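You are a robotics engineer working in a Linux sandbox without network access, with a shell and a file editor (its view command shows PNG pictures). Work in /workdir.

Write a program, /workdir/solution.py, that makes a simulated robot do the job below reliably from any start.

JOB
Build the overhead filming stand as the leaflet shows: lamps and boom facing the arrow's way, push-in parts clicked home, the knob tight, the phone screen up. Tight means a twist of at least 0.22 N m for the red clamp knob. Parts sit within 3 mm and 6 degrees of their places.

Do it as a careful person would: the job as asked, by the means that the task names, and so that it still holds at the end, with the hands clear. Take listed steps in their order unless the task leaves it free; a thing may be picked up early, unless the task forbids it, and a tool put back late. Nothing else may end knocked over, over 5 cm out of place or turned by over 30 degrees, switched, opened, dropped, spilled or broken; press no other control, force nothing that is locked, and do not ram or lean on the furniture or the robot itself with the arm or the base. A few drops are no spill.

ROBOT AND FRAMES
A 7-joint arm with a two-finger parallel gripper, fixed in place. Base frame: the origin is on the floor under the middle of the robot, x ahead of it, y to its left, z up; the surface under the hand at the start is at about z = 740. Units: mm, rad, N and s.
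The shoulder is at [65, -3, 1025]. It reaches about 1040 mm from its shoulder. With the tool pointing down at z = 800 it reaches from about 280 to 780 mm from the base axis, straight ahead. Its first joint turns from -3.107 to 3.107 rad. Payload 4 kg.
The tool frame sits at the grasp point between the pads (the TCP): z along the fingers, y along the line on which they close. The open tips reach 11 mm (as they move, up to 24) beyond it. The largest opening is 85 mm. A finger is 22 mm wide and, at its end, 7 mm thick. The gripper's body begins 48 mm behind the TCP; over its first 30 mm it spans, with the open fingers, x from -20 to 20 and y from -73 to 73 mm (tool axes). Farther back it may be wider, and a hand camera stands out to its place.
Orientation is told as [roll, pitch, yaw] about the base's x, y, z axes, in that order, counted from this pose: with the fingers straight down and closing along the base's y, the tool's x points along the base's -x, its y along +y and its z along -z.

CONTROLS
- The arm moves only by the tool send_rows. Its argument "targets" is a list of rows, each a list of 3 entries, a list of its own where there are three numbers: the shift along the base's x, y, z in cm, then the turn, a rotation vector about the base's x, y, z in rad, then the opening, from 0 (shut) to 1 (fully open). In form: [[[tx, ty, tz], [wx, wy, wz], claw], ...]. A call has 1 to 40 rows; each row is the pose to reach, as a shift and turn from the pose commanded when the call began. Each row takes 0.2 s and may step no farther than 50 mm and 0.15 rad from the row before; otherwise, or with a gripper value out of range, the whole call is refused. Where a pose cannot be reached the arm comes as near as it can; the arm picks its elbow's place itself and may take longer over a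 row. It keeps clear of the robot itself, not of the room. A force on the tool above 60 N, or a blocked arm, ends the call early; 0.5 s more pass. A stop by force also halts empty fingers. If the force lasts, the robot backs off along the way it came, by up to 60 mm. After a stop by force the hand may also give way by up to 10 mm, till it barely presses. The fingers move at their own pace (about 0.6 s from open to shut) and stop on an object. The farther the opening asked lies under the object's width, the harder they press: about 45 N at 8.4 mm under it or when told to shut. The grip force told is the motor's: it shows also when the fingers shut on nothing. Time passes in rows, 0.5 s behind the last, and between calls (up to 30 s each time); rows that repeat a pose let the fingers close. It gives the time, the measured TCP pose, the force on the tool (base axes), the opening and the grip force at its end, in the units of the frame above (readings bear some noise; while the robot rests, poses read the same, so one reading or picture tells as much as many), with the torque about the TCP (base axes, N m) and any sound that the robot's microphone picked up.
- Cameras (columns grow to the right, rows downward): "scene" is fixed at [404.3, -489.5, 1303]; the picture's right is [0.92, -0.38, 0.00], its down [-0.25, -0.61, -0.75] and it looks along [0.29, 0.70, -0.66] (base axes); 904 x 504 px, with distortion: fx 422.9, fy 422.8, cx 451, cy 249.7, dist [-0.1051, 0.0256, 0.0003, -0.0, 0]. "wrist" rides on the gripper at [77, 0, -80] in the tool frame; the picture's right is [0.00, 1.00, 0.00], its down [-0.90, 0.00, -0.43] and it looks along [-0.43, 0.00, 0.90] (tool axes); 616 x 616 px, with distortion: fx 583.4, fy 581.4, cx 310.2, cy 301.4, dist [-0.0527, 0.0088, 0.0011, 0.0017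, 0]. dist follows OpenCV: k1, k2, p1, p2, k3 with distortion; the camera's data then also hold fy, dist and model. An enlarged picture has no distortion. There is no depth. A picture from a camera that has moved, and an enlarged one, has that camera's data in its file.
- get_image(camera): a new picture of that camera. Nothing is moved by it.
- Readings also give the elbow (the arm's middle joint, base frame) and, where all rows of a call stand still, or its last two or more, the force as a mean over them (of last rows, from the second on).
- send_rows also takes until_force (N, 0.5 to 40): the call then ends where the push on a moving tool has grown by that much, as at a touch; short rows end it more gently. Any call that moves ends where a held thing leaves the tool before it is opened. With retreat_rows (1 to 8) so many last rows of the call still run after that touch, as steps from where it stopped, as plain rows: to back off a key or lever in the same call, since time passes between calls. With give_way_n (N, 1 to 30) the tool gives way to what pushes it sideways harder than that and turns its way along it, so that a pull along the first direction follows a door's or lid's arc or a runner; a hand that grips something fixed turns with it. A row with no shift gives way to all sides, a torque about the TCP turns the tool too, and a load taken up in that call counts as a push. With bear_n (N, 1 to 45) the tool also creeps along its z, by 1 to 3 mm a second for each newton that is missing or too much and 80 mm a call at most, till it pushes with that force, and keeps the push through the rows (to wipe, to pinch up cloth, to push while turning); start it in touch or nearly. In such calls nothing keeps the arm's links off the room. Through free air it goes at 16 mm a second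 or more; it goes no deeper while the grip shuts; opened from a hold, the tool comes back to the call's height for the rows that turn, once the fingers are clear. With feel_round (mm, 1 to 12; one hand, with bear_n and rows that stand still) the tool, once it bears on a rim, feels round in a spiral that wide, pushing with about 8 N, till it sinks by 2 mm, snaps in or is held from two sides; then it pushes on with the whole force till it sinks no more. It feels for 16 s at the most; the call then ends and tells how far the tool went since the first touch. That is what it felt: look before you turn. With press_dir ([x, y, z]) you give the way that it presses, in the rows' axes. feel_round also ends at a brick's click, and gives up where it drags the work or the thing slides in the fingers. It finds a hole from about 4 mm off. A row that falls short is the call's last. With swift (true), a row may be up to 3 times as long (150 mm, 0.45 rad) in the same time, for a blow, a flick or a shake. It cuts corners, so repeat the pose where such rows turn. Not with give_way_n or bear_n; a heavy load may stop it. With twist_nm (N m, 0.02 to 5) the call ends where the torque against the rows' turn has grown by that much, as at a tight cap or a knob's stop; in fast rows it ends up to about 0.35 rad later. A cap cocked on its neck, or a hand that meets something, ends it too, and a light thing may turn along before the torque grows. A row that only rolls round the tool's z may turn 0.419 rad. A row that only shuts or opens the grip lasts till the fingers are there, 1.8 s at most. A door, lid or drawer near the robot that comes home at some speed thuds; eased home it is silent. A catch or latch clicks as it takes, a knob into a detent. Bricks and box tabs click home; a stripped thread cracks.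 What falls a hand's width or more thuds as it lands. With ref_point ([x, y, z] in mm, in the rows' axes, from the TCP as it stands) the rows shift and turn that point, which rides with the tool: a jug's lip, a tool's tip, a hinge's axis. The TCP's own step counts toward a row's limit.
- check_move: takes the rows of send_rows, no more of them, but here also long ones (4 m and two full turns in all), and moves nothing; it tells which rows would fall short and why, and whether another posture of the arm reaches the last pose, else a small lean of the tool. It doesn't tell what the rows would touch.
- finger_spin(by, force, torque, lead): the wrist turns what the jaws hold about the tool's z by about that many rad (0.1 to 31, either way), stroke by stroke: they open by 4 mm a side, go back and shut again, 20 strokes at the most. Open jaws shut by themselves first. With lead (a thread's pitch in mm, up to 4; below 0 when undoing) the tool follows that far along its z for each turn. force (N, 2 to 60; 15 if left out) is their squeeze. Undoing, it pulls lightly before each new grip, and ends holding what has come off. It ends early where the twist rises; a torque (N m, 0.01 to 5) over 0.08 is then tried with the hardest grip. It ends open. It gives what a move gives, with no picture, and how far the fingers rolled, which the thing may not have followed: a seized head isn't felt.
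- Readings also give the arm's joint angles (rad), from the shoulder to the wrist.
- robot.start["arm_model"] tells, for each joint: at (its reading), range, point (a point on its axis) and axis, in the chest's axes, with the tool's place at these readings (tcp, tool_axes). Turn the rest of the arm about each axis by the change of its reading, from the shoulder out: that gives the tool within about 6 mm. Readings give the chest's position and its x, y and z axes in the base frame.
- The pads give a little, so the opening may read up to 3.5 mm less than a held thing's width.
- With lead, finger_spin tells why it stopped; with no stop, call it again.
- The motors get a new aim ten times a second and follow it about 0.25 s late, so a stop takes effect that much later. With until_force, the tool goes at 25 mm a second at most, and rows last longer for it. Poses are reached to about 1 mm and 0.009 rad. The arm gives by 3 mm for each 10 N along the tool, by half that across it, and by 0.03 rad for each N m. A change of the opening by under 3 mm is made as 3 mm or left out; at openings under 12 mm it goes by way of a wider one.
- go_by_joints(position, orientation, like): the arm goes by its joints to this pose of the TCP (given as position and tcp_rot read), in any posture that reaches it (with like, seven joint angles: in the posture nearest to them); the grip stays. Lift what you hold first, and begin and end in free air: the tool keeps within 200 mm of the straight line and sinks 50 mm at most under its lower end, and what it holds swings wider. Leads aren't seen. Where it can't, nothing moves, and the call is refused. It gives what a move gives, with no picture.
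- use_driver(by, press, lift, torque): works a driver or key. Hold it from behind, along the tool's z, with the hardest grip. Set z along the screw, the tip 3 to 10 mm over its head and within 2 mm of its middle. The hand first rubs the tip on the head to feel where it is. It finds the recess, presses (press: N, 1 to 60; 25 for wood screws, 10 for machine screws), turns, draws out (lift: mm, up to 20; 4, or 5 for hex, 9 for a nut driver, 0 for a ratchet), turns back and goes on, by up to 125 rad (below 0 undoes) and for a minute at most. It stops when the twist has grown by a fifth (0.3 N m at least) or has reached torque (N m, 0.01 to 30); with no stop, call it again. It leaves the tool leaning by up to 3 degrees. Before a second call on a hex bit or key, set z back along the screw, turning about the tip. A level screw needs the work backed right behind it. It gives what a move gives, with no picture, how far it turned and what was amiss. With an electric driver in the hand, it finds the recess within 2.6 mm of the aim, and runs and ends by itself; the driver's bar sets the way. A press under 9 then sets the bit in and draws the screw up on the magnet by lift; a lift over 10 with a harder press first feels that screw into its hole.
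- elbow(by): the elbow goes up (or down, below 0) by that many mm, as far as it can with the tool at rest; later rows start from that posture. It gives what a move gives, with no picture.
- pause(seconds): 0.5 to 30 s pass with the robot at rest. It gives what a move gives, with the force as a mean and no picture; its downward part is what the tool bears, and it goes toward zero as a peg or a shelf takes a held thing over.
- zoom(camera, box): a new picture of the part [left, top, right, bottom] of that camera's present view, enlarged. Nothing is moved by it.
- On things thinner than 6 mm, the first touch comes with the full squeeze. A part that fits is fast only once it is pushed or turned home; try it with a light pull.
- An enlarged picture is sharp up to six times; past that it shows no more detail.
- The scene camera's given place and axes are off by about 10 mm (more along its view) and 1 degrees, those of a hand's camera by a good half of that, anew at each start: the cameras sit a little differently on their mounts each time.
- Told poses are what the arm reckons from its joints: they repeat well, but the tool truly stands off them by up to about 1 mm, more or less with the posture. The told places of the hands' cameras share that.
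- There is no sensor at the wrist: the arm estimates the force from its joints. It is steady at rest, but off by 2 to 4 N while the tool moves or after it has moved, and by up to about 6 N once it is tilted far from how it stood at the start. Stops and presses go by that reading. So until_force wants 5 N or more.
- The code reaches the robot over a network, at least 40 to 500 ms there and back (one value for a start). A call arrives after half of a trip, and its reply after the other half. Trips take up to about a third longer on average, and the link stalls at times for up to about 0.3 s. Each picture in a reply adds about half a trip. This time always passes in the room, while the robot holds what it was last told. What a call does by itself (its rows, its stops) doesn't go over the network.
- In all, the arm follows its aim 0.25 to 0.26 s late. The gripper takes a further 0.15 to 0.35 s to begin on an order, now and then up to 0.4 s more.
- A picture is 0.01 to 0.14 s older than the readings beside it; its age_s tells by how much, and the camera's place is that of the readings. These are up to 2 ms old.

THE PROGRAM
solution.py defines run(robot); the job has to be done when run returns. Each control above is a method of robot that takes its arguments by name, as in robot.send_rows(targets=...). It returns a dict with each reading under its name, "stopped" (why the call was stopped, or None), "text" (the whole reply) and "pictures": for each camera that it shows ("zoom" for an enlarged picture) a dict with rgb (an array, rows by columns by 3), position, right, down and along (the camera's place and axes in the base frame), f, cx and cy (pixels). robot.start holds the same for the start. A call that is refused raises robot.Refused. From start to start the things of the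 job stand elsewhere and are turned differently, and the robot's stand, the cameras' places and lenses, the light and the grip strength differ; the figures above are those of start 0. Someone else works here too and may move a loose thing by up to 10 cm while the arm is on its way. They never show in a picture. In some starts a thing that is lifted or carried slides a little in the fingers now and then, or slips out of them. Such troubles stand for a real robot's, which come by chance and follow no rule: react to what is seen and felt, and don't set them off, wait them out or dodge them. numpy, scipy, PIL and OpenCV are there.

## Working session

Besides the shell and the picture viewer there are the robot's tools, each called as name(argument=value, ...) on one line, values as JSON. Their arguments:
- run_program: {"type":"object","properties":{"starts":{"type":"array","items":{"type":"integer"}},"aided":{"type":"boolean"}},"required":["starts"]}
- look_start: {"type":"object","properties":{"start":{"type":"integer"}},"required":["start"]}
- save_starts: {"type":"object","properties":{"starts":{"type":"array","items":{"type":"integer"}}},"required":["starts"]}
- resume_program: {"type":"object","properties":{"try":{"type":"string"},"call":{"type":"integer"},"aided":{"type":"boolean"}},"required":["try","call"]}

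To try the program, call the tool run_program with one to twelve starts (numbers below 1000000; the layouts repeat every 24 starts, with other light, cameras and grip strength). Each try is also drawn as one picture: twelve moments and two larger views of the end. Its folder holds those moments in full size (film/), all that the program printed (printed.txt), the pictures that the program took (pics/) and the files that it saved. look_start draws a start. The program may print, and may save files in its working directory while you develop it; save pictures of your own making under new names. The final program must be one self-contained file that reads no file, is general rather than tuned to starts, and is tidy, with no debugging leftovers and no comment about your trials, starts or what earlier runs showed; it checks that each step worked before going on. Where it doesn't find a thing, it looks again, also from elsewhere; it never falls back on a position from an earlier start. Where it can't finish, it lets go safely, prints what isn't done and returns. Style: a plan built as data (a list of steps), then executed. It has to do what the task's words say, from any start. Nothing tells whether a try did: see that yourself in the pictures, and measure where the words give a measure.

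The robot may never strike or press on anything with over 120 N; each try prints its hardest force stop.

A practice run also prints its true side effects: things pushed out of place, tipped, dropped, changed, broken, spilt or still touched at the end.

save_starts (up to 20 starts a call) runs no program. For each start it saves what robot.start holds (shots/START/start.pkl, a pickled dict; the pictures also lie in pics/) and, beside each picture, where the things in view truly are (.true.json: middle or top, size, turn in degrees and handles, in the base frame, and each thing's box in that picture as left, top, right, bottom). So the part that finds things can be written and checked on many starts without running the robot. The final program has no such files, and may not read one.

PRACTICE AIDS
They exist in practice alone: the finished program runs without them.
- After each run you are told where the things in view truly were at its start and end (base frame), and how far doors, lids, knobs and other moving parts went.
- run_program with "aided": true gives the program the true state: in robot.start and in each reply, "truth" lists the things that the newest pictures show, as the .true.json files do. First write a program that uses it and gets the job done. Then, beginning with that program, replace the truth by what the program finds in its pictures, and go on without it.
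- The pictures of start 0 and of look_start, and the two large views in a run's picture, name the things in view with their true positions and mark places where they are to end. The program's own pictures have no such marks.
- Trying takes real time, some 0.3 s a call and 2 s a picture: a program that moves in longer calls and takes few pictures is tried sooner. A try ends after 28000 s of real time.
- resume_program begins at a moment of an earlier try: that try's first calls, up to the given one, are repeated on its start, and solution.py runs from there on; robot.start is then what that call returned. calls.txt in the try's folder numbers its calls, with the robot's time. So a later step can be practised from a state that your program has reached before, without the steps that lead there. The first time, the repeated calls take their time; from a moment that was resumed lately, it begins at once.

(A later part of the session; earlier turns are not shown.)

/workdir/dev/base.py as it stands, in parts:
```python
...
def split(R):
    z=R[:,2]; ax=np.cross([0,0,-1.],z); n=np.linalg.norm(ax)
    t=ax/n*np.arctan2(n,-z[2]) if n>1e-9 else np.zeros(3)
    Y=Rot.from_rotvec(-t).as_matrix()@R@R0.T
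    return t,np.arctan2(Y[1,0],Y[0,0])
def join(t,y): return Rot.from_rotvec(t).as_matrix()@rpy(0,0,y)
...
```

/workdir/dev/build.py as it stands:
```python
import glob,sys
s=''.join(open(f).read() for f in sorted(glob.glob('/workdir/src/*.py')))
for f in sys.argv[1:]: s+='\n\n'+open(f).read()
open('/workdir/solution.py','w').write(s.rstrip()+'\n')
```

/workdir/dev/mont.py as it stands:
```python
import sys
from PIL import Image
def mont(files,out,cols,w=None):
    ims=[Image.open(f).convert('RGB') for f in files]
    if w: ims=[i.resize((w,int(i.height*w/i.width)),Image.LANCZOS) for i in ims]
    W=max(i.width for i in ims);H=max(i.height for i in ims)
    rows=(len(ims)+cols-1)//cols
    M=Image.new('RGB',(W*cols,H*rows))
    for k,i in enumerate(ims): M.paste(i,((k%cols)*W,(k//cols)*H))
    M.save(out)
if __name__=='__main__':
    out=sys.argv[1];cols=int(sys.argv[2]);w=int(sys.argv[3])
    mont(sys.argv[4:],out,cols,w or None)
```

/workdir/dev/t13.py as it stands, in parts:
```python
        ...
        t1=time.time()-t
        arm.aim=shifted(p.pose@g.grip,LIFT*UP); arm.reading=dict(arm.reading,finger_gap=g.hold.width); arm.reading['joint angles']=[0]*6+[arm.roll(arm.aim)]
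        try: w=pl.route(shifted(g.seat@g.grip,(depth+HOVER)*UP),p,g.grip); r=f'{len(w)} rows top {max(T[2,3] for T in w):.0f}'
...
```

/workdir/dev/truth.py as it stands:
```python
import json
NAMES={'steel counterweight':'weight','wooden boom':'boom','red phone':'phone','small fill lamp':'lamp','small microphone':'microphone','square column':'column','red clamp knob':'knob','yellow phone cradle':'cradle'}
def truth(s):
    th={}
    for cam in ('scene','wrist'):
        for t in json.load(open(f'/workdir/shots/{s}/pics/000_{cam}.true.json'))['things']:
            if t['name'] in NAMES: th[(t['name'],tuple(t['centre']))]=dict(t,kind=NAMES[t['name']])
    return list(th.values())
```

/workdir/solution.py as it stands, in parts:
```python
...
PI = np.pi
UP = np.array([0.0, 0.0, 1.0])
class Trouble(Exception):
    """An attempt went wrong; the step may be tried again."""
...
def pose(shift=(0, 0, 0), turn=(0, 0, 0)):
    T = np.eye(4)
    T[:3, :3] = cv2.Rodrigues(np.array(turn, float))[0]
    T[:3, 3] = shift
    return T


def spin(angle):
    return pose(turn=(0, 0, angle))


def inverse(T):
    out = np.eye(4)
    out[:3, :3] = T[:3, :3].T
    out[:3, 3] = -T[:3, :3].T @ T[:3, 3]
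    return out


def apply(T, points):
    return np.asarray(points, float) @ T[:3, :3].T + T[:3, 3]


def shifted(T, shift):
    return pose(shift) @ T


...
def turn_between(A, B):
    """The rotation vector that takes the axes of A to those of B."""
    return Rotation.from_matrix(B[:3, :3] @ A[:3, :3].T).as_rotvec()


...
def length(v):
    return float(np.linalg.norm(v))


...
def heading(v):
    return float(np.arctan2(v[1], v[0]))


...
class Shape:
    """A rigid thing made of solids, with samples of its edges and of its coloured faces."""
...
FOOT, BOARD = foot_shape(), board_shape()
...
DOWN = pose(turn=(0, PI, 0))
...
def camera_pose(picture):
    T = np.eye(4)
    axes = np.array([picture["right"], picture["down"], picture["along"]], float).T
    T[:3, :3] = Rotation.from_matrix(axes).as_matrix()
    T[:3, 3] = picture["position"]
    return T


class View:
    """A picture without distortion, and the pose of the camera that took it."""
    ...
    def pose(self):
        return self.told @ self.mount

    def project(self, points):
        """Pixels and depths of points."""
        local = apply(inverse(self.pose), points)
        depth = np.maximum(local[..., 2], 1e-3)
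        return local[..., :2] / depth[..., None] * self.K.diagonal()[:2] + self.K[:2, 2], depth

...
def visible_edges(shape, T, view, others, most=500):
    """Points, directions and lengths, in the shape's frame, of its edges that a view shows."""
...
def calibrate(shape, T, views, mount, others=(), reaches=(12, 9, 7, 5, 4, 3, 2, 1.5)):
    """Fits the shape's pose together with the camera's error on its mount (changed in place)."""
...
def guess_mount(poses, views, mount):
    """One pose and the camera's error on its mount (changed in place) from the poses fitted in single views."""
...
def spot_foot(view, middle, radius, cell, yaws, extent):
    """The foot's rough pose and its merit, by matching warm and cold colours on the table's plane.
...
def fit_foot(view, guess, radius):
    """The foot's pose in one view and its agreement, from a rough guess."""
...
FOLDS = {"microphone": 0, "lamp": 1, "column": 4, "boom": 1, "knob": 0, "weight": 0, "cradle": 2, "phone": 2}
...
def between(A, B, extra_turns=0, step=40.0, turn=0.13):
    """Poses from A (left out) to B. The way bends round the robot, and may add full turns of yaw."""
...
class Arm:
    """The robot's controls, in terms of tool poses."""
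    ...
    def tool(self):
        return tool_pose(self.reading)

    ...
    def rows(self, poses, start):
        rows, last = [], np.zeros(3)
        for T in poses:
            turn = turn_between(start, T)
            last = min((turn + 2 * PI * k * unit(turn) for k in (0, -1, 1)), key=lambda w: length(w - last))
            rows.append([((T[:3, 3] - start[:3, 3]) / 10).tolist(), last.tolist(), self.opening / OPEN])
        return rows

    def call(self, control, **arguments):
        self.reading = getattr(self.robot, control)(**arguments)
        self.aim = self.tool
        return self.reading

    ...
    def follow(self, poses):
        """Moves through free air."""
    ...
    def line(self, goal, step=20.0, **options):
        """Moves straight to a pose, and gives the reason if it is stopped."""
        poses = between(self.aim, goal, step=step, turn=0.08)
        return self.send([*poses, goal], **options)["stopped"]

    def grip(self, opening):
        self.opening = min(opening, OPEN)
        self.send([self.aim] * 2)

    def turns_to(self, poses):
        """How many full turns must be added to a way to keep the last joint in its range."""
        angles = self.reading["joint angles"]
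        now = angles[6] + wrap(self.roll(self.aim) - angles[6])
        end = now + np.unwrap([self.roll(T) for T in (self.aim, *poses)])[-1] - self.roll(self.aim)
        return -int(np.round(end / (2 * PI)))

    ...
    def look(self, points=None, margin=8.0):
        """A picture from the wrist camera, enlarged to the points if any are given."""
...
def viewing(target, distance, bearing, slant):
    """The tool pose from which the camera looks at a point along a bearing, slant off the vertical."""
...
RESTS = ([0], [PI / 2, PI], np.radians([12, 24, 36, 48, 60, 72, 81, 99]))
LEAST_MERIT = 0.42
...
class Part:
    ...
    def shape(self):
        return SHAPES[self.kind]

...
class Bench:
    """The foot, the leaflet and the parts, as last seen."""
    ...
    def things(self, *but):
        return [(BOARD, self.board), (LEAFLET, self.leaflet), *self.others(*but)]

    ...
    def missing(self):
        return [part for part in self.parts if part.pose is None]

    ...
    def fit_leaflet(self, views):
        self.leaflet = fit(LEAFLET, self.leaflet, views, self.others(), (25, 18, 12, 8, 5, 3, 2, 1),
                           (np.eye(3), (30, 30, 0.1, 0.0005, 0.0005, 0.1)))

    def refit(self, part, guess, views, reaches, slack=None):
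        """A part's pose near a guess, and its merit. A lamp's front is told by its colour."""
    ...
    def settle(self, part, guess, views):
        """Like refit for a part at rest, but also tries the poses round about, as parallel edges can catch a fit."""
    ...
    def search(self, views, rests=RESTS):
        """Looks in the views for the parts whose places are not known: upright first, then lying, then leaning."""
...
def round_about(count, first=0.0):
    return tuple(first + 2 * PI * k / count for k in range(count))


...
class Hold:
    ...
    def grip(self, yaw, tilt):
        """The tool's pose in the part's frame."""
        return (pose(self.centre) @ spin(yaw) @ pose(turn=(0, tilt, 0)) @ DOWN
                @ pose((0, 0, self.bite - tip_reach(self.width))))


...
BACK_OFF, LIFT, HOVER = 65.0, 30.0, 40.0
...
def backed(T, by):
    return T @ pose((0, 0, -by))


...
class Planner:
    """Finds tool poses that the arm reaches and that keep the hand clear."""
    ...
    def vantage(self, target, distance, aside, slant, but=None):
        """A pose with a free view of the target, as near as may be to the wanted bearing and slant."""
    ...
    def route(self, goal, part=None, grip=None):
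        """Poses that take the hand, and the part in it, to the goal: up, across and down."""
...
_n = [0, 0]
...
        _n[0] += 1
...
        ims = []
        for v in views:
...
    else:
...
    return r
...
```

```bash
cd /workdir
cat > src/i_job.py <<'EOF'


# ---------------------------------------------------------------- the job

@dataclass(frozen=True)
class Step:
    """Puts a part of a kind at a seat in its host's frame; it goes depth mm in, and ends by the method named."""
    name: str
    kind: str
    host: str
    seat: tuple
    depth: float
    method: str


PLAN = [
    Step("microphone", "microphone", "foot", (-40, -43, 13), 12, "click"),
    Step("left lamp", "lamp", "foot", (44, 45, 13), 12, "click"),
    Step("right lamp", "lamp", "foot", (44, -45, 13), 12, "click"),
    Step("column", "column", "foot", (8, 0, 12), 28, "click"),
    Step("boom", "boom", "column", (0, 0, 141), 18, "click"),
    Step("knob", "knob", "column", (0, 0, 161), 6.5, "screw"),
    Step("lower weight", "weight", "boom", (-68, 0, 20), 34, "lay"),
    Step("upper weight", "weight", "boom", (-68, 0, 34), 20, "lay"),
    Step("cradle", "cradle", "boom", (104, 0, 8), 12, "click"),
    Step("phone", "phone", "cradle", (0, 0, 17), 6.5, "lay"),
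]
FOOT_VIEWS = [(0.6, 0.85), (1.6, 0.05), (PI, 0.15), (-1.6, 0.75), (-0.5, 0.4)]
SURVEY = [(330, 90, -0.6, 0.5), (170, 110, -0.5, 0.4), (10, 110, -0.3, 0.4), (-150, 110, -0.9, 0.45),
          (-300, 110, -0.2, 0.5), (-330, -120, -0.3, 0.3), (-150, -150, -0.9, 0.3), (40, -150, -0.4, 0.15),
          (260, -120, -0.9, 0.4)]
WIDE_SURVEY = [(480, 0, -0.3, 0.5), (360, 280, -0.3, 0.7), (100, 150, -1.2, 0.6), (-100, 150, -0.3, 0.7),
               (-280, 300, -0.3, 0.7), (-450, 250, -0.3, 0.6), (-520, 0, -0.3, 0.5)]
KIT_SHAPE = Shape(FOOT.solids + BOARD.solids, 3.0)


class Builder:
    def __init__(self, robot):
        self.arm = Arm(robot)
        self.bench = self.planner = None
        self.stand = {}
        self.held = self.grip = None

    def go(self, goal):
        self.arm.follow(self.planner.route(goal, self.held, self.grip))

    def glance(self, target, distance, aside, slant, part=None):
        self.go(self.planner.vantage(target, distance, aside, slant, part))
        return self.arm.look()

    # ------------------------------------------------------------ getting to know the bench

    def find_foot(self):
        arm = self.arm
        scene = View(arm.robot.start["pictures"]["scene"])
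        foot, _ = spot_foot(scene, (0, 0), 800, 6.0, np.radians(np.arange(0, 360, 3)), 420)
        self.bench = Bench(foot)
        self.planner = Planner(arm, self.bench)
        out = heading(foot[:3, 1])

        def visit(T):
            arm.follow(between(arm.aim, T, arm.turns_to(between(arm.aim, T))))

        visit(shifted(arm.aim, max(0, 1040 - arm.aim[2, 3]) * UP))
        visit(viewing(apply(foot, (0, 0, 20)), 420, out + 0.6, 0.55))
        foot, _ = fit_foot(arm.look(), foot, 90)
        views = []
        for aside, slant in FOOT_VIEWS:
            visit(viewing(apply(foot, (0, 0, 20)), 370 if slant < 0.6 else 430, out + aside, slant))
            views.append(arm.look(apply(foot, FOOT.corners), 15))
        foot = guess_mount([fit_foot(view, foot, 40)[0] for view in views], views, arm.mount)
        self.bench.__init__(foot)
        return views

    def tour(self, stops):
        return [self.glance(apply(self.bench.board, (x, y, 20)), 450, aside, slant) for x, y, aside, slant in stops]

    def survey(self):
        close = self.find_foot()
        bench = self.bench
        views = self.tour(SURVEY)
        bench.__init__(calibrate(KIT_SHAPE, bench.board, close + views, self.arm.mount))
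        self.stand["foot"] = bench.parts[0]
        bench.fit_leaflet(views)
        bench.search(views, RESTS[:1])
        if bench.missing():
            bench.search(views + self.tour(WIDE_SURVEY))

    def locate(self, part):
        """Looks at a part from two sides and fits its pose anew."""
        views = [self.glance(part.middle, 380, aside, 0.6, part) for aside in (-1.4, -0.25)]
        T, worth = self.bench.settle(part, part.pose, views)
        note("locate", part, T, worth, views)
        if worth < LEAST_MERIT:
            raise Trouble(f"the {part.kind} is not where it was")
        part.pose = T

    # ------------------------------------------------------------ one step

    def seats(self, step):
        seat = self.stand[step.host].pose @ pose(step.seat)
        return [seat @ spin(angle) for angle in round_about(FOLDS[step.kind] or 12)]

    def take(self, part, grasp):
        arm = self.arm
        arm.opening = grasp.opening
        self.go(backed(part.pose @ grasp.grip, BACK_OFF))
        view = arm.look()
        T, worth = self.bench.refit(part, part.pose, [view], (2, 1.2, 0.7, 0.4), (np.eye(3), (1, 1, 0.5, 0.01, 0.01, 0.03)))
        note("before grasp", part, T, worth, [view])
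        if worth < 0.8 * LEAST_MERIT:
            raise Trouble(f"the {part.kind} is not where it was")
        part.pose = T
        if arm.line(part.pose @ grasp.grip, until_force=10):
            raise Trouble("the hand met something")
        arm.grip(0)
        if not -4 < arm.gap - grasp.hold.width < 2.5:
            raise Trouble(f"the fingers closed to {arm.gap} mm")
        self.held, self.grip = part, grasp.grip
        arm.line(shifted(arm.aim, LIFT * UP))

    def measure(self, host, loose):
        """Fits the held part and its host in one picture; gives nothing."""
        arm, part = self.arm, self.held
        part.pose = arm.aim @ inverse(self.grip)
        view = arm.look(apply(part.pose, part.shape.corners), 22)
        part.pose = arm.aim @ inverse(self.grip)
        slack = arm.aim[:3, :3], np.array([1.0, 0.7, 1.0, 0.01, 0.02, 0.015]) * loose
        T, worth = self.bench.refit(part, part.pose, [view], (2, 1.2, 0.7, 0.4, 0.25), slack)
        note("in hand", part, T, worth, [view])
        part.pose, self.grip = T, inverse(T) @ arm.aim
        slack = np.eye(3), np.array([1.0, 1.0, 0.3, 0.001, 0.001, 0.004]) * loose
        T, worth = self.bench.refit(host, host.pose, [view], (2, 1.2, 0.7, 0.4, 0.25), slack)
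        note("host", host, T, worth, [view])
        host.pose = T

    def bring(self, step, grasp):
        """Carries the held part to just above its seat, lined up with it; gives the tool's pose at home."""
        arm, host = self.arm, self.stand[step.host]
        seat = inverse(host.pose) @ grasp.seat
        over = shifted(grasp.seat @ self.grip, (step.depth + HOVER) * UP)
        aside = [over @ pose((0, y, 0)) for y in (35, -35, 0)] if step.host != "foot" else [over]
        self.go(aside[0])
        self.measure(host, 1.0)
        arm.line(over)
        for _ in range(3):
            home = host.pose @ seat @ self.grip
            arm.line(shifted(home, (step.depth + 3) * UP))
            self.measure(host, 0.4)
            home = host.pose @ seat @ self.grip
            error = (host.pose @ seat)[:2, 3] - self.held.pose[:2, 3]
            note("error", error, turn_between(self.held.pose, host.pose @ seat))
            if length(error) < 0.25:
                break
        return home

    def height(self, home):
        """How far the tool is above its pose at home."""
        return self.arm.tool[2, 3] - home[2, 3]

    def slide_in(self, step, home):
        arm = self.arm
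        arm.line(shifted(home, (step.depth + 1.5) * UP))
        arm.line(shifted(home, -1.5 * UP), step=5, until_force=7)
        note("lowered", self.height(home))
        if self.height(home) > step.depth - 2.5:
            arm.call("send_rows", targets=arm.rows([arm.aim] * 5, arm.aim), bear_n=12, feel_round=3, press_dir=[0, 0, -1])
            note("felt", self.height(home))

    def click(self, step, home):
        self.slide_in(step, home)
        self.arm.call("send_rows", targets=self.arm.rows([self.arm.aim] * 15, self.arm.aim), bear_n=30, press_dir=[0, 0, -1])
        note("pushed", self.height(home))

    def lay(self, step, home):
        self.slide_in(step, home)

    def screw(self, step, home):
        arm = self.arm
        arm.line(shifted(home, (step.depth + 1.5) * UP))
        arm.line(shifted(home, -1.5 * UP), step=5, until_force=6)
        note("lowered", self.height(home))
        for _ in range(3):
            arm.call("finger_spin", by=20, force=30, torque=0.3, lead=1.25)
            note("spun", self.height(home))
            if arm.reading["stopped"]:
                break

    def let_go(self, width):
        arm = self.arm
        self.held.pose = arm.tool @ inverse(self.grip)
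        arm.grip(width + 12)
        self.held = self.grip = None
        arm.line(backed(arm.aim, BACK_OFF))

    def perform(self, step):
        parts = [part for part in self.bench.parts if part.kind == step.kind and not part.fitted and part.pose is not None]
        for part in parts:
            self.locate(part)
        grasps = [(part, self.planner.grasp(part, self.seats(step), step.depth, 4.5 * (step.kind == "cradle"))) for part in parts]
        grasps = [(part, grasp) for part, grasp in grasps if grasp]
        if not grasps:
            raise Trouble(f"no way to take the {step.kind}")
        part, grasp = min(grasps, key=lambda choice: choice[1].cost)
        note("grasp", grasp)
        self.take(part, grasp)
        home = self.bring(step, grasp)
        getattr(self, step.method)(step, home)
        self.let_go(grasp.hold.width)
        part.fitted = True
        host = self.stand[step.host]
        seat = host.pose @ pose(step.seat)
        views = [self.glance(apply(seat, part.shape.middle), 300, aside, 0.8, part) for aside in (-1.4, -0.25)]
        T, worth = self.bench.refit(part, seat, views, (3, 2, 1.2, 0.7, 0.4))
        part.pose = seat
        note("placed", part, T, worth, views)
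        self.stand[step.name] = part


def run(robot):
    builder = Builder(robot)
    builder.survey()
    for step in PLAN:
        note("STEP", step.name)
        builder.perform(step)
EOF
cat > dev/x_note.py <<'EOF'
import pickle as _pickle, time as _time
from PIL import Image as _Image
np.set_printoptions(precision=2, suppress=True, linewidth=170)
_n = [0, 0]
def _show(T): return f"{T[:3,3]} rpy {Rotation.from_matrix(T[:3,:3]).as_euler('xyz',degrees=True)}"
def note(what, *a):
    if a and isinstance(a[0], Part) and len(a) == 4:
        part, T, worth, views = a
        _n[0] += 1
        D = inverse(part.pose) @ T
        print(f"  [{_n[0]}] {what} {part.kind} merit {worth:.2f} moved {T[:3,3]-part.pose[:3,3]} {np.degrees(turn_between(part.pose,T))} at {_show(T)}")
        ims = []
        for v in views:
            im = v.rgb.copy()
            p = visible_edges(part.shape, T, v, _B[0].bench.things(part), 500)[0]
            for q in v.project(apply(T, p))[0]:
                cv2.circle(im, tuple(int(x) for x in np.round(q * 16)), 10, (0, 255, 0), -1, cv2.LINE_AA, 4)
            ims.append(im)
        _Image.fromarray(np.hstack(ims)).save(f"n{_n[0]:03d}_{what.replace(' ','_')}_{part.kind}.jpg", quality=88)
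        _pickle.dump(dict(what=what, kind=part.kind, T=T, prior=part.pose, mount=views[0].mount, tool=_B[0].arm.aim, gap=_B[0].arm.gap,
                          board=_B[0].bench.board, leaflet=_B[0].bench.leaflet, parts=[(p.kind, p.pose, p.fitted, p is part) for p in _B[0].bench.parts],
                          views=[(v.K, v.told, v.hand[0][1], v.gap, cv2.imencode('.jpg', v.rgb, [1, 97])[1]) for v in views]), open(f"n{_n[0]:03d}.pkl", "wb"))
    elif a and isinstance(a[0], Grasp):
        g = a[0]; print(f"  {what} cost {g.cost:.2f} width {g.hold.width} opening {g.opening} grip {_show(g.grip @ DOWN)}")
    else:
        print(" ", what, *[round(x, 2) if isinstance(x, float) else x for x in a])
_B = []
_init = Builder.__init__
def _init2(self, robot): _init(self, robot); _B.append(self)
Builder.__init__ = _init2
_view = Arm.view
def _view2(self, picture):
    v = _view(self, picture); v.gap = self.gap; return v
Arm.view = _view2
_call = Arm.call
def _call2(self, control, **k):
    r = _call(self, control, **k)
    opts = {a: b for a, b in k.items() if a != 'targets'}
    if opts or r['stopped'] or VERBOSE:
        print(f"      > t {r['t']} {control} {opts} stopped={r['stopped']} F {r['wrist_force']} M {r['ft_torque']} gap {r['finger_gap']} z {r['position'][2]}")
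        extra = [l for l in r['text'].split('\n') if not any(l.startswith(x) for x in ('t:', 'position', 'tcp_rot', 'wrist_force', 'ft_torque', 'finger_gap', 'grip_force', 'joint', 'elbow', 'chest'))]
        print('        ', ' | '.join(extra)[:500])
    return r
Arm.call = _call2
VERBOSE = False
EOF
python3 dev/build.py dev/x_note.py; python3 -c "import ast;ast.parse(open('/workdir/solution.py').read())"
```

```text
(no output)
```

run_program(starts=[4])

```text
start 4: the program crashed; ended at 659 s after 253 calls; force stops 0; side effects: none; picture: runs/009_start4/film.png
truly, at the start (base frame, mm): steel counterweight middle [552.0, 116.0, 756.0], turned -58.0 degrees; steel counterweight middle [474.0, 98.0, 756.0], turned 21.0 degrees; wooden boom middle [637.0, -145.0, 776.0], turned -169.0 degrees; red phone middle [555.0, -335.0, 762.0], turned -90.0 degrees; small fill lamp middle [701.0, 201.0, 795.0], turned 30.0 degrees; small fill lamp middle [732.0, 283.0, 786.0], turned 154.0 degrees; small microphone middle [701.0, -71.0, 791.0], turned 42.0 degrees; square column middle [701.0, 25.0, 833.0], turned -122.0 degrees; red clamp knob middle [472.0, 187.0, 756.0], turned -116.0 degrees; yellow phone cradle middle [442.0, -169.0, 752.0], turned 17.0 degrees; blue iron foot middle [575.0, -7.0, 769.0], turned -90.0 degrees; filming stand parts board middle [595.0, -45.0, 756.0], turned -90.0 degrees
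truly, at the end (base frame, mm): steel counterweight middle [552.0, 116.0, 756.0], turned -58.0 degrees; steel counterweight middle [575.0, 52.0, 929.0], turned 20.0 degrees; wooden boom middle [576.0, -38.0, 929.0], turned -89.0 degrees; red phone middle [555.0, -335.0, 762.0], turned -90.0 degrees; small fill lamp middle [621.0, -51.0, 808.0], turned -90.0 degrees; small fill lamp middle [531.0, -51.0, 808.0], turned -90.0 degrees; small microphone middle [532.0, 33.0, 804.0], turned 48.0 degrees; square column middle [575.0, -15.0, 845.0], turned -89.0 degrees; red clamp knob middle [575.0, -15.0, 929.0], turned -35.0 degrees; yellow phone cradle middle [442.0, -169.0, 752.0], turned 17.0 degrees; blue iron foot middle [576.0, -7.0, 769.0], turned -90.0 degrees; filming stand parts board middle [595.0, -45.0, 756.0], turned -90.0 degrees
] [0.07 0.13 0.01] at [576.43  54.36 961.14] rpy [ 0.   -0.07 -0.01]
  [70] host boom merit 0.33 moved [-0.02 -0.02  0.03] [-0.   -0.    0.05] at [576.43 -14.1  903.53] rpy [  0.03   0.04 -89.67]
  error [-0.4  -0.47] [0.   0.   0.01]
  [71] in hand weight merit 0.92 moved [-0.02  0.01  0.01] [0.06 0.07 0.01] at [576.29  52.96 960.3 ] rpy [0.07 0.05 0.49]
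  [72] host boom merit 0.34 moved [-0.02 -0.09  0.01] [-0.   -0.    0.03] at [576.4  -14.18 903.54] rpy [  0.03   0.04 -89.64]
  error [-0.32  0.85] [-0. -0. -0.]
  [73] in hand weight merit 0.90 moved [-0.01  0.01  0.  ] [0.05 0.03 0.01] at [575.45  54.57 960.15] rpy [0.12 0.04 0.5 ]
  [74] host boom merit 0.34 moved [-0.06 -0.05  0.01] [-0.   -0.    0.02] at [576.34 -14.23 903.55] rpy [  0.04   0.04 -89.62]
  error [ 0.43 -0.82] [-0. -0. -0.]
      > t 629.4 send_rows {'until_force': 7} stopped=stopped in row 3: the force on the tool changed by as much as was asked; the commanded pose now lies on the row's line, as far along as the tool got F [-2.9, -0.7, 2.3] M [0.25, -0.29, 0.25] gap 37.7 z 982.7
         stopped in row 3: the force on the tool changed by as much as was asked; the commanded pose now lies on the row's line, as far along as the tool got
  lowered 33.54
      > t 634.5 send_rows {'bear_n': 12, 'feel_round': 3, 'press_dir': [0, 0, -1]} stopped=stopped in row 5: it sank and bears again, or is held from two sides; the commanded pose is now the measured one F [-0.7, -1.0, 4.7] M [0.24, -0.15, 0.18] gap 37.7 z 948.3
         mean force: [-2.22, -0.57, 7.46] | the tool went since the first touch: [-0.8, -2.1, -33.9] | stopped in row 5: it sank and bears again, or is held from two sides; the commanded pose is now the measured one
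  felt -0.86
  [75] placed weight merit 0.78 moved [-0.31 -2.07 -0.82] [-0.75 -0.09 -3.09] at [575.57  51.69 922.77] rpy [  0.14  -0.71 -92.71]
  STEP upper weight
  [76] locate weight merit 0.81 moved [-0.17  0.3  -0.23] [ 0.11  0.09 -3.29] at [552.57 116.14 750.06] rpy [-0.72 -0.98  0.41]
Traceback (most recent call last):
  File "solution.py", line 1448, in run
    builder.perform(step)
    ~~~~~~~~~~~~~~~^^^^^^
  File "solution.py", line 1426, in perform
    raise Trouble(f"no way to take the {step.kind}")
<run_path>.Trouble: no way to take the weight
```

```bash
cd /workdir; cut -c1-330 runs/009_start4/printed.txt | grep -v "^         stopped in"
```

```text
  STEP microphone
  [1] locate microphone merit 0.62 moved [-0.1  -0.19  0.29] [-0.02 -0.17 -6.76] at [701.93 -71.19 749.59] rpy [-0.24 -0.44 -5.18]
  grasp cost 0.00 width 24 opening 44 grip [-0.   -0.   84.66] rpy [ 0.  0. 45.]
  [2] before grasp microphone merit 0.54 moved [ 0.1   0.33 -0.18] [ 0.49  0.13 -0.04] at [702.03 -70.86 749.41] rpy [ 0.24 -0.26 -5.23]
      > t 114.1 send_rows {'until_force': 10} stopped=None F [-0.6, -1.3, 3.7] M [0.22, -0.11, 0.1] gap 44.0 z 834.1
         
  [3] in hand microphone merit 0.70 moved [ 0.01  0.27 -0.84] [-0.22  0.42  0.02] at [532.37  32.94 814.85] rpy [-0.17  0.63 -0.01]
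  [4] host foot merit 0.85 moved [ 0.28 -0.62  0.34] [ 0.   -0.05 -0.01] at [575.67  -7.51 750.47] rpy [ -0.03  -0.02 -89.93]
  [5] in hand microphone merit 0.70 moved [ 0.02  0.05 -0.15] [0.01 0.03 0.  ] at [532.96  32.49 778.46] rpy [ 0.15 -0.23  0.  ]
  [6] host foot merit 0.83 moved [-0.07 -0.16  0.08] [ 0.   -0.01  0.03] at [575.6   -7.67 750.55] rpy [ -0.02  -0.02 -89.9 ]
  error [-0.42 -0.23] [-0.  0.  0.]
  [7] in hand microphone merit 0.70 moved [ 0.02  0.06 -0.07] [0.03 0.03 0.  ] at [532.01  32.5  778.11] rpy [-0.26  0.38 -0.01]
  [8] host foot merit 0.84 moved [-0.22  0.55  0.03] [ 0.   -0.01  0.01] at [575.38  -7.12 750.59] rpy [ -0.01  -0.02 -89.88]
  error [0.29 0.3 ] [ 0.   -0.01  0.  ]
  [9] in hand microphone merit 0.69 moved [-0.02 -0.03 -0.07] [-0.06  0.06  0.01] at [532.78  32.58 779.3 ] rpy [ 0.1  -0.15  0.52]
  [10] host foot merit 0.83 moved [ 0.2  -0.36  0.1 ] [ 0.   -0.01  0.02] at [575.58  -7.48 750.68] rpy [ -0.    -0.01 -89.87]
  error [-0.29 -0.15] [-0.    0.   -0.01]
      > t 127.4 send_rows {'until_force': 7} stopped=stopped in row 5: the force on the tool changed by as much as was asked; the commanded pose now lies on the row's line, as far along as the tool got F [1.0, -0.7, 5.7] M [0.21, 0.2, 0.0] gap 23.7 z 849.0
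  lowered -0.46
      > t 131.0 send_rows {'bear_n': 30, 'press_dir': [0, 0, -1]} stopped=None F [-6.4, -0.1, 28.2] M [0.3, 0.11, 0.03] gap 23.7 z 847.4
         mean force: [-6.05, -0.09, 27.3] | heard: snap
  pushed -2.06
  [11] placed microphone merit 0.75 moved [-0.32  1.12 -1.38] [ 0.32 -0.05  6.85] at [532.17  33.55 762.3 ] rpy [  0.07   0.31 -83.02]
  STEP left lamp
  [12] locate lamp merit 0.60 moved [-0.42 -0.22 -0.51] [-0.05  0.62  0.57] at [701.55 200.96 749.78] rpy [-0.44 -0.11 29.83]
  [13] locate lamp merit 0.63 moved [2.52 0.22 0.15] [ 0.06 -1.73  1.  ] at [733.3  284.55 741.75] rpy [ -1.29   1.15 154.55]
  grasp cost 0.02 width 36 opening 56 grip [ 0.   -0.   91.58] rpy [  0.  -0. 180.]
  [14] before grasp lamp merit 0.79 moved [-0.89  0.21  0.19] [0.16 0.66 0.27] at [700.66 201.17 749.97] rpy [ 0.03  0.38 30.1 ]
      > t 173.0 send_rows {'until_force': 10} stopped=None F [-1.9, -0.4, 2.1] M [0.18, -0.28, 0.08] gap 56.0 z 841.2
         
  [15] in hand lamp merit 0.75 moved [-0.21  0.32 -0.69] [-0.21  0.24 -0.08] at [620.63 -51.45 815.06] rpy [ -0.07  -0.27 -90.16]
  [16] host foot merit 0.89 moved [0.27 0.02 0.03] [ 0.02 -0.01 -0.06] at [575.84  -7.46 750.72] rpy [  0.     0.01 -89.93]
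  [17] in hand lamp merit 0.74 moved [-0.07 -0.07 -0.28] [-0.19  0.11 -0.13] at [620.71 -51.41 778.39] rpy [ -0.16  -0.45 -90.28]
  [18] host foot merit 0.88 moved [-0.41  0.15 -0.05] [ 0.   -0.   -0.04] at [575.44  -7.31 750.67] rpy [  0.     0.01 -89.97]
  error [-0.25  0.12] [ 0.01 -0.    0.01]
  [19] in hand lamp merit 0.75 moved [ 0.05  0.06 -0.11] [-0.01 -0.02 -0.05] at [620.18 -51.17 778.15] rpy [ -0.05   0.03 -89.86]
  [20] host foot merit 0.86 moved [ 0.25 -0.06 -0.12] [ 0.   -0.   -0.01] at [575.69  -7.37 750.55] rpy [  0.     0.02 -89.98]
  error [ 0.52 -0.19] [-0. -0. -0.]
  [21] in hand lamp merit 0.75 moved [-0.13 -0.02 -0.01] [-0.03  0.09 -0.02] at [620.49 -51.28 778.34] rpy [ -0.16   0.   -89.88]
  [22] host foot merit 0.86 moved [-0.03  0.03 -0.08] [ 0. -0.  0.] at [575.66  -7.34 750.48] rpy [  0.01   0.02 -89.98]
  error [ 0.18 -0.05] [ 0. -0. -0.]
      > t 191.4 send_rows {'until_force': 7} stopped=None F [-0.4, -0.2, 5.3] M [0.62, -0.02, 0.14] gap 36.0 z 855.7
         
  lowered -0.42
      > t 195.0 send_rows {'bear_n': 30, 'press_dir': [0, 0, -1]} stopped=None F [-7.6, 1.2, 28.4] M [0.35, 0.27, 0.07] gap 36.0 z 854.5
         mean force: [-7.24, 1.15, 27.15] | heard: snap
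  pushed -1.62
  [23] placed lamp merit 0.65 moved [ 0.32 -0.2  -0.7 ] [-0.27 -0.22  0.79] at [620.99 -51.52 762.76] rpy [  0.23  -0.25 -89.19]
  STEP right lamp
  [24] locate lamp merit 0.63 moved [ 0.09  0.18 -0.25] [ 0.12 -0.08  0.17] at [733.39 284.73 741.5 ] rpy [ -1.44   1.17 154.71]
  grasp cost 0.21 width 36 opening 56 grip [ 2.43  0.   91.36] rpy [ 0.   10.31  0.  ]
  [25] before grasp lamp merit 0.67 moved [ 0.76 -0.19  0.17] [-0.12 -0.06 -0.04] at [734.14 284.54 741.67] rpy [ -1.36   1.27 154.67]
      > t 231.4 send_rows {'until_force': 10} stopped=None F [0.5, -1.5, 3.4] M [0.46, 0.17, 0.14] gap 55.6 z 832.5
         
  [26] in hand lamp merit 0.66 moved [ 2.05 -1.46 -0.68] [-1.34 -1.22 -0.51] at [532.12 -52.53 814.66] rpy [  1.05  -1.22 -90.49]
  [27] host foot merit 0.88 moved [-0.11  0.14 -0.13] [ 0.02 -0.    0.  ] at [575.55  -7.2  750.35] rpy [  0.01   0.04 -89.98]
  [28] in hand lamp merit 0.64 moved [ 0.07 -0.07 -0.15] [-0.06 -0.04 -0.09] at [530.57 -51.2  778.36] rpy [  0.11  -0.14 -90.03]
  [29] host foot merit 0.88 moved [-0.07 -0.03 -0.01] [ 0. -0. -0.] at [575.48  -7.23 750.34] rpy [  0.01   0.04 -89.98]
  error [-0.08 -0.06] [0. 0. 0.]
      > t 246.0 send_rows {'until_force': 7} stopped=stopped in row 5: the force on the tool changed by as much as was asked; the commanded pose now lies on the row's line, as far along as the tool got F [-1.1, -1.9, 4.8] M [0.25, 0.0, 0.02] gap 36.4 z 856.0
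  lowered 0.55
      > t 249.6 send_rows {'bear_n': 30, 'press_dir': [0, 0, -1]} stopped=None F [-8.5, -2.2, 28.6] M [0.22, -0.04, 0.1] gap 36.0 z 854.6
         mean force: [-7.76, -2.44, 27.35] | heard: snap
  pushed -0.85
  [30] placed lamp merit 0.67 moved [ 0.38 -0.14 -0.42] [-0.24 -0.04 -0.1 ] at [530.87 -51.4  762.88] rpy [  0.05  -0.2  -90.08]
  STEP column
  [31] locate column merit 0.60 moved [0.04 0.6  0.1 ] [ 0.2   0.07 -0.27] at [701.63  25.81 750.18] rpy [ 0.05 -0.17 58.23]
  grasp cost 0.01 width 34 opening 54 grip [ -0.    0.  148.8] rpy [ 0. -0.  0.]
  [32] before grasp column merit 0.68 moved [ 0.77 -0.51  0.32] [-0.07 -0.18  0.17] at [702.4  25.3 750.5] rpy [-0.14 -0.21 58.4 ]
      > t 282.0 send_rows {'until_force': 10} stopped=None F [-2.6, -0.2, 3.9] M [0.19, -0.37, 0.09] gap 54.0 z 898.9
         
  [33] in hand column merit 0.79 moved [ 0.55 -0.87 -0.21] [-0.37 -0.21  0.04] at [574.96 -15.87 830.39] rpy [-0.07  0.07 89.98]
  [34] host foot merit 0.84 moved [ 0.86 -0.17  0.19] [ 0.01 -0.01  0.06] at [576.34  -7.4  750.53] rpy [  0.01   0.04 -89.92]
  [35] in hand column merit 0.83 moved [ 0.05  0.07 -0.  ] [ 0.03 -0.02 -0.06] at [577.26 -14.92 792.92] rpy [-0.08  0.02 89.95]
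  [36] host foot merit 0.83 moved [ 0.    0.19 -0.01] [-0.   -0.    0.01] at [576.34  -7.21 750.51] rpy [  0.02   0.04 -89.91]
  error [-0.91 -0.3 ] [0. 0. 0.]
  [37] in hand column merit 0.83 moved [0.03 0.14 0.04] [ 0.07 -0.01 -0.06] at [575.74 -15.95 793.44] rpy [-0.12 -0.03 89.85]
  [38] host foot merit 0.82 moved [-0.31 -0.22 -0.03] [-0.   -0.   -0.01] at [576.03  -7.43 750.49] rpy [  0.02   0.04 -89.92]
  error [0.3  0.51] [0. 0. 0.]
  [39] in hand column merit 0.83 moved [-0.03 -0.12 -0.03] [-0.05  0.01 -0.01] at [576.94 -15.24 793.02] rpy [-0.09  0.02 90.38]
  [40] host foot merit 0.84 moved [ 0.09 -0.08 -0.02] [-0.   -0.    0.01] at [576.13  -7.51 750.46] rpy [  0.02   0.04 -89.91]
  error [-0.81 -0.28] [ 0.  0. -0.]
      > t 296.2 send_rows {'until_force': 7} stopped=None F [0.0, -1.8, 5.8] M [0.36, 0.22, 0.0] gap 34.0 z 912.4
         
  lowered 0.95
      > t 299.8 send_rows {'bear_n': 30, 'press_dir': [0, 0, -1]} stopped=None F [-5.2, -1.4, 28.9] M [0.23, 0.23, 0.15] gap 34.0 z 910.5
         mean force: [-4.73, -1.3, 26.35] | heard: snap
  pushed -0.95
  [41] placed column merit 0.64 moved [-0.29  0.67 -0.61] [ 0.01 -0.01  0.27] at [575.85 -14.85 761.84] rpy [  0.03   0.05 -89.65]
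  STEP boom
  [42] locate boom merit 0.78 moved [-0.48  0.86  1.05] [0.45 0.06 0.03] at [ 660.16 -140.7   750.37] rpy [   0.89    0.07 -168.67]
  grasp cost 0.01 width 32 opening 52 grip [-0.    0.   27.01] rpy [ 0. -0.  0.]
  [43] before grasp boom merit 0.72 moved [ 0.53 -0.6   0.64] [ 0.11 -0.05 -0.06] at [ 660.69 -141.3   751.01] rpy [   0.8     0.14 -168.73]
      > t 335.6 send_rows {'until_force': 10} stopped=None F [-0.4, -3.0, 4.5] M [0.65, 0.04, 0.22] gap 51.7 z 776.9
         
  [44] in hand boom merit 0.75 moved [ 0.02  0.05 -0.16] [-0.45  0.08 -0.04] at [611.29 -14.63 960.72] rpy [ -0.    -0.44 -89.8 ]
  [45] host column merit 0.66 moved [ 0.13  0.8  -0.04] [-0.   -0.    0.06] at [576.26 -14.72 762.42] rpy [  0.02   0.04 -89.85]
  [46] in hand boom merit 0.73 moved [ 0.02 -0.01 -0.03] [0.04 0.03 0.04] at [575.79 -14.83 924.14] rpy [ -0.19   0.24 -90.23]
  [47] host column merit 0.10 moved [-0.07  0.03 -0.  ] [ 0. -0. -0.] at [576.19 -14.7  762.42] rpy [  0.02   0.04 -89.85]
  error [0.35 0.04] [-0.   -0.    0.01]
  [48] in hand boom merit 0.72 moved [0.01 0.04 0.03] [0.02 0.02 0.  ] at [576.52 -15.85 925.11] rpy [  0.3    0.22 -89.73]
  [49] host column merit 0.00 moved [0. 0. 0.] [0. 0. 0.] at [576.19 -14.7  762.42] rpy [  0.02   0.04 -89.85]
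  error [-0.38  1.06] [-0.  0. -0.]
  [50] in hand boom merit 0.74 moved [-0.02 -0.01 -0.01] [-0.01  0.   -0.01] at [576.03 -14.37 923.75] rpy [ -0.26  -0.21 -89.74]
  [51] host column merit 0.10 moved [ 0.11 -0.03  0.  ] [0. 0. 0.] at [576.3  -14.73 762.42] rpy [  0.02   0.04 -89.85]
  error [ 0.22 -0.45] [ 0. -0. -0.]
      > t 352.5 send_rows {'until_force': 7} stopped=stopped in row 6: the force on the tool changed by as much as was asked; the commanded pose now lies on the row's line, as far along as the tool got F [-3.0, 1.4, 2.0] M [0.02, -0.24, 0.07] gap 32.1 z 930.7
  lowered 0.1
      > t 356.1 send_rows {'bear_n': 30, 'press_dir': [0, 0, -1]} stopped=None F [-7.2, 1.6, 28.5] M [-0.2, 0.02, 0.07] gap 32.1 z 925.0
         mean force: [-7.32, 0.96, 25.1]
  pushed -5.6
  [52] placed boom merit 0.68 moved [ 0.93 -1.19 -0.29] [ 0.08 -2.29  0.06] at [577.17 -16.02 903.13] rpy [  2.31   0.12 -89.79]
  STEP knob
  [53] locate knob merit 0.60 moved [-0.49  0.16 -0.21] [ 0.76  0.67 -0.  ] at [471.73 187.06 749.56] rpy [-0.23 -0.19  4.62]
  grasp cost 0.00 width 40.6 opening 60.6 grip [-0.   -0.   25.48] rpy [ 0.  0. 45.]
  [54] before grasp knob merit 0.80 moved [1.28 0.03 0.44] [ 0.38 -0.11 -0.15] at [473.   187.09 750.  ] rpy [ 0.15 -0.33  4.47]
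      > t 390.8 send_rows {'until_force': 10} stopped=None F [0.2, -1.3, 5.2] M [0.42, -0.01, 0.22] gap 61.2 z 775.4
         
  [55] in hand knob merit 0.74 moved [-0.39 -0.55  0.55] [-0.08 -0.53 -0.45] at [551.29   9.41 970.4 ] rpy [ 0.   -0.58 -0.07]
  [56] host column merit 0.77 moved [ 0.15 -0.39  0.23] [ 0.   -0.01 -0.03] at [576.45 -15.11 762.65] rpy [  0.03   0.04 -89.88]
  [57] in hand knob merit 0.75 moved [ 0.   -0.03  0.02] [-0.05 -0.02 -0.03] at [576.14 -15.52 932.88] rpy [-0.02 -0.22 -0.06]
  [58] host column merit 0.40 moved [ 0.01 -0.1   0.  ] [-0.   -0.   -0.01] at [576.46 -15.21 762.65] rpy [  0.03   0.04 -89.89]
  error [0.23 0.2 ] [0. 0. 0.]
  [59] in hand knob merit 0.75 moved [-0.01 -0.02  0.02] [-0.03 -0.01 -0.02] at [576.   -14.76 933.94] rpy [ 0.04  0.26 -0.07]
  [60] host column merit 0.42 moved [-0.16 -0.32 -0.01] [-0.   -0.   -0.01] at [576.3  -15.53 762.64] rpy [  0.03   0.04 -89.9 ]
  error [ 0.2  -0.88] [ 0.   -0.01  0.  ]
  [61] in hand knob merit 0.76 moved [ 0.01  0.01 -0.02] [-0.01 -0.02  0.01] at [577.05 -15.8  932.81] rpy [-0.05 -0.26 -0.06]
  [62] host column merit 0.40 moved [0.08 0.21 0.01] [-0.   -0.   -0.01] at [576.37 -15.32 762.65] rpy [  0.03   0.04 -89.91]
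  error [-0.77  0.38] [0. 0. 0.]
      > t 406.7 send_rows {'until_force': 6} stopped=stopped in row 3: the force on the tool changed by as much as was asked; the commanded pose now lies on the row's line, as far along as the tool got F [-0.8, -0.5, 2.3] M [0.08, -0.08, 0.03] gap 40.5 z 954.1
  lowered 5.55
      > t 469.8 finger_spin {'by': 20, 'force': 30, 'torque': 0.3, 'lead': 1.25} stopped=None F [-1.4, -0.9, 3.1] M [0.28, -0.26, 0.11] gap 60.8 z 953.2
         mean force: [-1.54, -0.86, 3.25] | fingers rolled: 13.788 | strokes: 5
  spun 4.65
      > t 530.8 finger_spin {'by': 20, 'force': 30, 'torque': 0.3, 'lead': 1.25} stopped=None F [-0.2, 0.0, 3.4] M [0.15, 0.02, 0.16] gap 60.8 z 952.0
         mean force: [-0.16, 0.1, 3.26] | fingers rolled: 12.566 | strokes: 5
  spun 3.45
      > t 566.3 finger_spin {'by': 20, 'force': 30, 'torque': 0.3, 'lead': 1.25} stopped=it has come off its thread and is still held F [-2.6, -1.2, 3.7] M [0.3, -0.47, 0.02] gap 40.7 z 952.0
         fingers rolled: 3.351 | strokes: 4 | stopped: it has come off its thread and is still held
  spun 3.45
  [63] placed knob merit 0.55 moved [-0.62  0.05 -0.75] [-0.38  0.47 -5.7 ] at [575.66 -15.37 922.9 ] rpy [ -0.41  -0.37 -95.61]
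  STEP lower weight
  [64] locate weight merit 0.80 moved [ 0.06 -0.04  0.53] [0.32 0.62 5.31] at [552.74 115.85 750.29] rpy [-0.83 -1.07  3.71]
  [65] locate weight merit 0.74 moved [0.02 0.33 0.27] [ 1.41  0.82 -1.29] at [474.57  97.88 750.18] rpy [-1.   -1.38  3.1 ]
  grasp cost 0.00 width 38 opening 58 grip [-0.   -0.   25.83] rpy [ 0. -0. 30.]
  [66] before grasp weight merit 0.79 moved [ 0.51 -0.5   0.24] [ 0.4   0.15 -0.01] at [475.08  97.38 750.42] rpy [-0.59 -1.25  3.08]
      > t 615.5 send_rows {'until_force': 10} stopped=None F [-2.0, 1.4, 3.2] M [-0.13, -0.2, 0.16] gap 57.5 z 775.8
         
  [67] in hand weight merit 0.93 moved [-0.5  -0.16  0.26] [ 0.36  1.09 -0.01] at [558.01  83.44 997.62] rpy [0.68 1.02 0.43]
  [68] host boom merit 0.27 moved [0.2  0.75 0.08] [ 0.   -0.01  0.12] at [576.45 -14.07 903.5 ] rpy [  0.03   0.04 -89.73]
  [69] in hand weight merit 0.92 moved [-0.03  0.01 -0.01] [0.07 0.13 0.01] at [576.43  54.36 961.14] rpy [ 0.   -0.07 -0.01]
  [70] host boom merit 0.33 moved [-0.02 -0.02  0.03] [-0.   -0.    0.05] at [576.43 -14.1  903.53] rpy [  0.03   0.04 -89.67]
  error [-0.4  -0.47] [0.   0.   0.01]
  [71] in hand weight merit 0.92 moved [-0.02  0.01  0.01] [0.06 0.07 0.01] at [576.29  52.96 960.3 ] rpy [0.07 0.05 0.49]
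  [72] host boom merit 0.34 moved [-0.02 -0.09  0.01] [-0.   -0.    0.03] at [576.4  -14.18 903.54] rpy [  0.03   0.04 -89.64]
  error [-0.32  0.85] [-0. -0. -0.]
  [73] in hand weight merit 0.90 moved [-0.01  0.01  0.  ] [0.05 0.03 0.01] at [575.45  54.57 960.15] rpy [0.12 0.04 0.5 ]
  [74] host boom merit 0.34 moved [-0.06 -0.05  0.01] [-0.   -0.    0.02] at [576.34 -14.23 903.55] rpy [  0.04   0.04 -89.62]
  error [ 0.43 -0.82] [-0. -0. -0.]
      > t 629.4 send_rows {'until_force': 7} stopped=stopped in row 3: the force on the tool changed by as much as was asked; the commanded pose now lies on the row's line, as far along as the tool got F [-2.9, -0.7, 2.3] M [0.25, -0.29, 0.25] gap 37.7 z 982.7
  lowered 33.54
      > t 634.5 send_rows {'bear_n': 12, 'feel_round': 3, 'press_dir': [0, 0, -1]} stopped=stopped in row 5: it sank and bears again, or is held from two sides; the commanded pose is now the measured one F [-0.7, -1.0, 4.7] M [0.24, -0.15, 0.18] gap 37.7 z 948.3
         mean force: [-2.22, -0.57, 7.46] | the tool went since the first touch: [-0.8, -2.1, -33.9] | stopped in row 5: it sank and bears again, or is held from two sides; the commanded pose is now the measured one
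  felt -0.86
  [75] placed weight merit 0.78 moved [-0.31 -2.07 -0.82] [-0.75 -0.09 -3.09] at [575.57  51.69 922.77] rpy [  0.14  -0.71 -92.71]
  STEP upper weight
  [76] locate weight merit 0.81 moved [-0.17  0.3  -0.23] [ 0.11  0.09 -3.29] at [552.57 116.14 750.06] rpy [-0.72 -0.98  0.41]
Traceback (most recent call last):
  File "solution.py", line 1448, in run
    builder.perform(step)
    ~~~~~~~~~~~~~~~^^^^^^
  File "solution.py", line 1426, in perform
    raise Trouble(f"no way to take the {step.kind}")
<run_path>.Trouble: no way to take the weight
```

View /workdir/runs/009_start4/film.png

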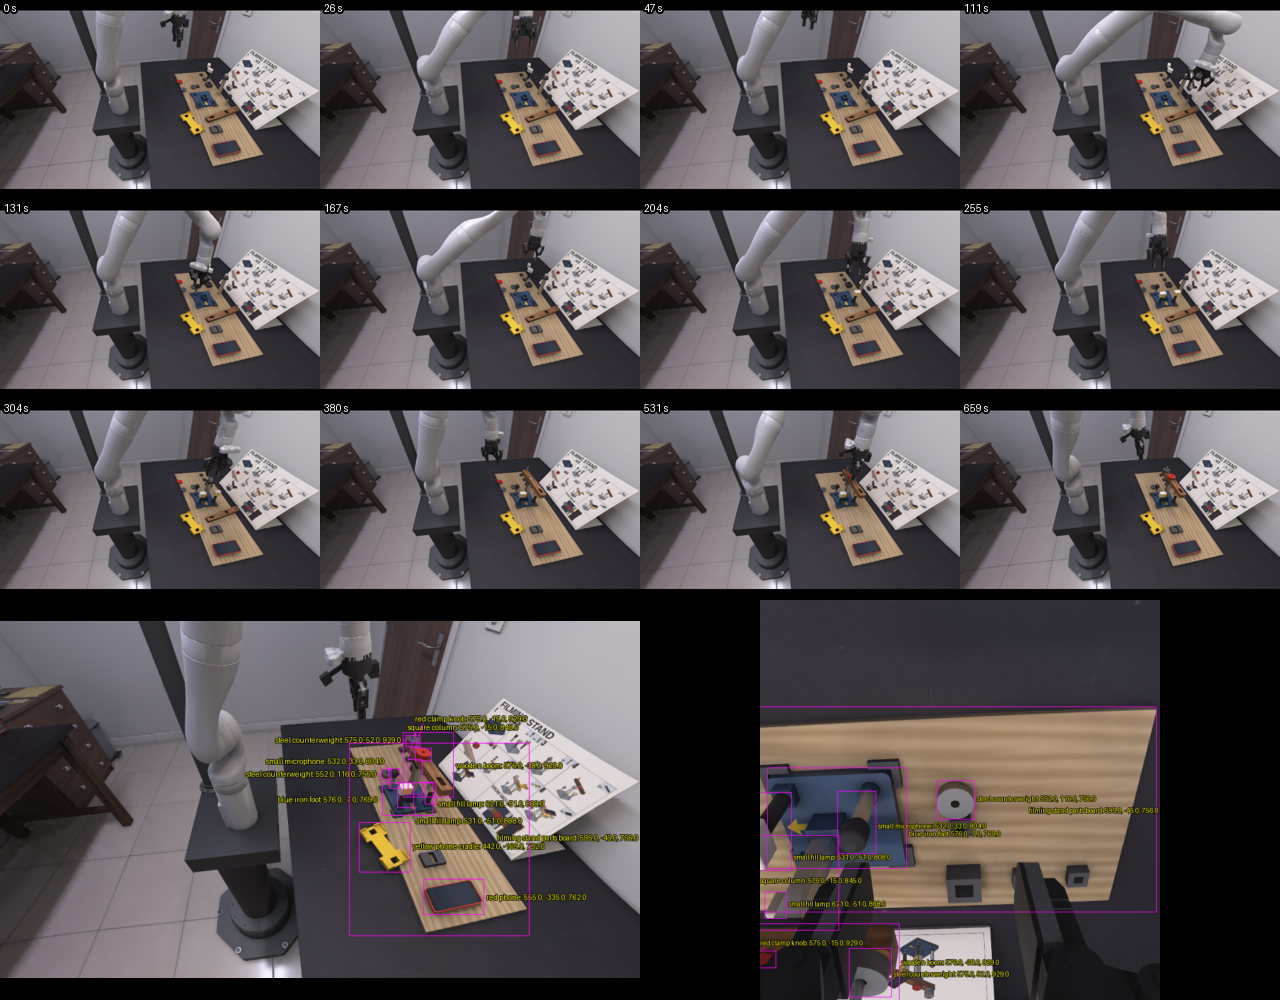

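```bash
cd /workdir
grep -n "finger_spin" -B4 -A2 runs/009_start4/calls.txt | cut -c1-200; ls runs/009_start4 | head -20; cd runs/009_start4; python3 ../../dev/mont.py ../../pics/a.png 2 900 n052*.jpg n063*.jpg n075*.jpg n041*.jpg; python3 ../../dev/mont.py ../../pics/b.png 3 600 n003*.jpg n015*.jpg n035*.jpg n045*.jpg n055*.jpg n068*.jpg
```

```text
201-201 404.4 s send_rows
202-202 404.4 s zoom
203-203 405.6 s send_rows
204-204 406.7 s send_rows
205:205 469.8 s finger_spin
206:206 530.8 s finger_spin
207:207 566.3 s finger_spin
208-208 567.6 s send_rows
209-209 569.2 s send_rows
calls.txt
film
film.png
n001.pkl
n001_locate_microphone.jpg
n002.pkl
n002_before_grasp_microphone.jpg
n003.pkl
n003_in_hand_microphone.jpg
n004.pkl
n004_host_foot.jpg
n005.pkl
n005_in_hand_microphone.jpg
n006.pkl
n006_host_foot.jpg
n007.pkl
n007_in_hand_microphone.jpg
n008.pkl
n008_host_foot.jpg
n009.pkl
```

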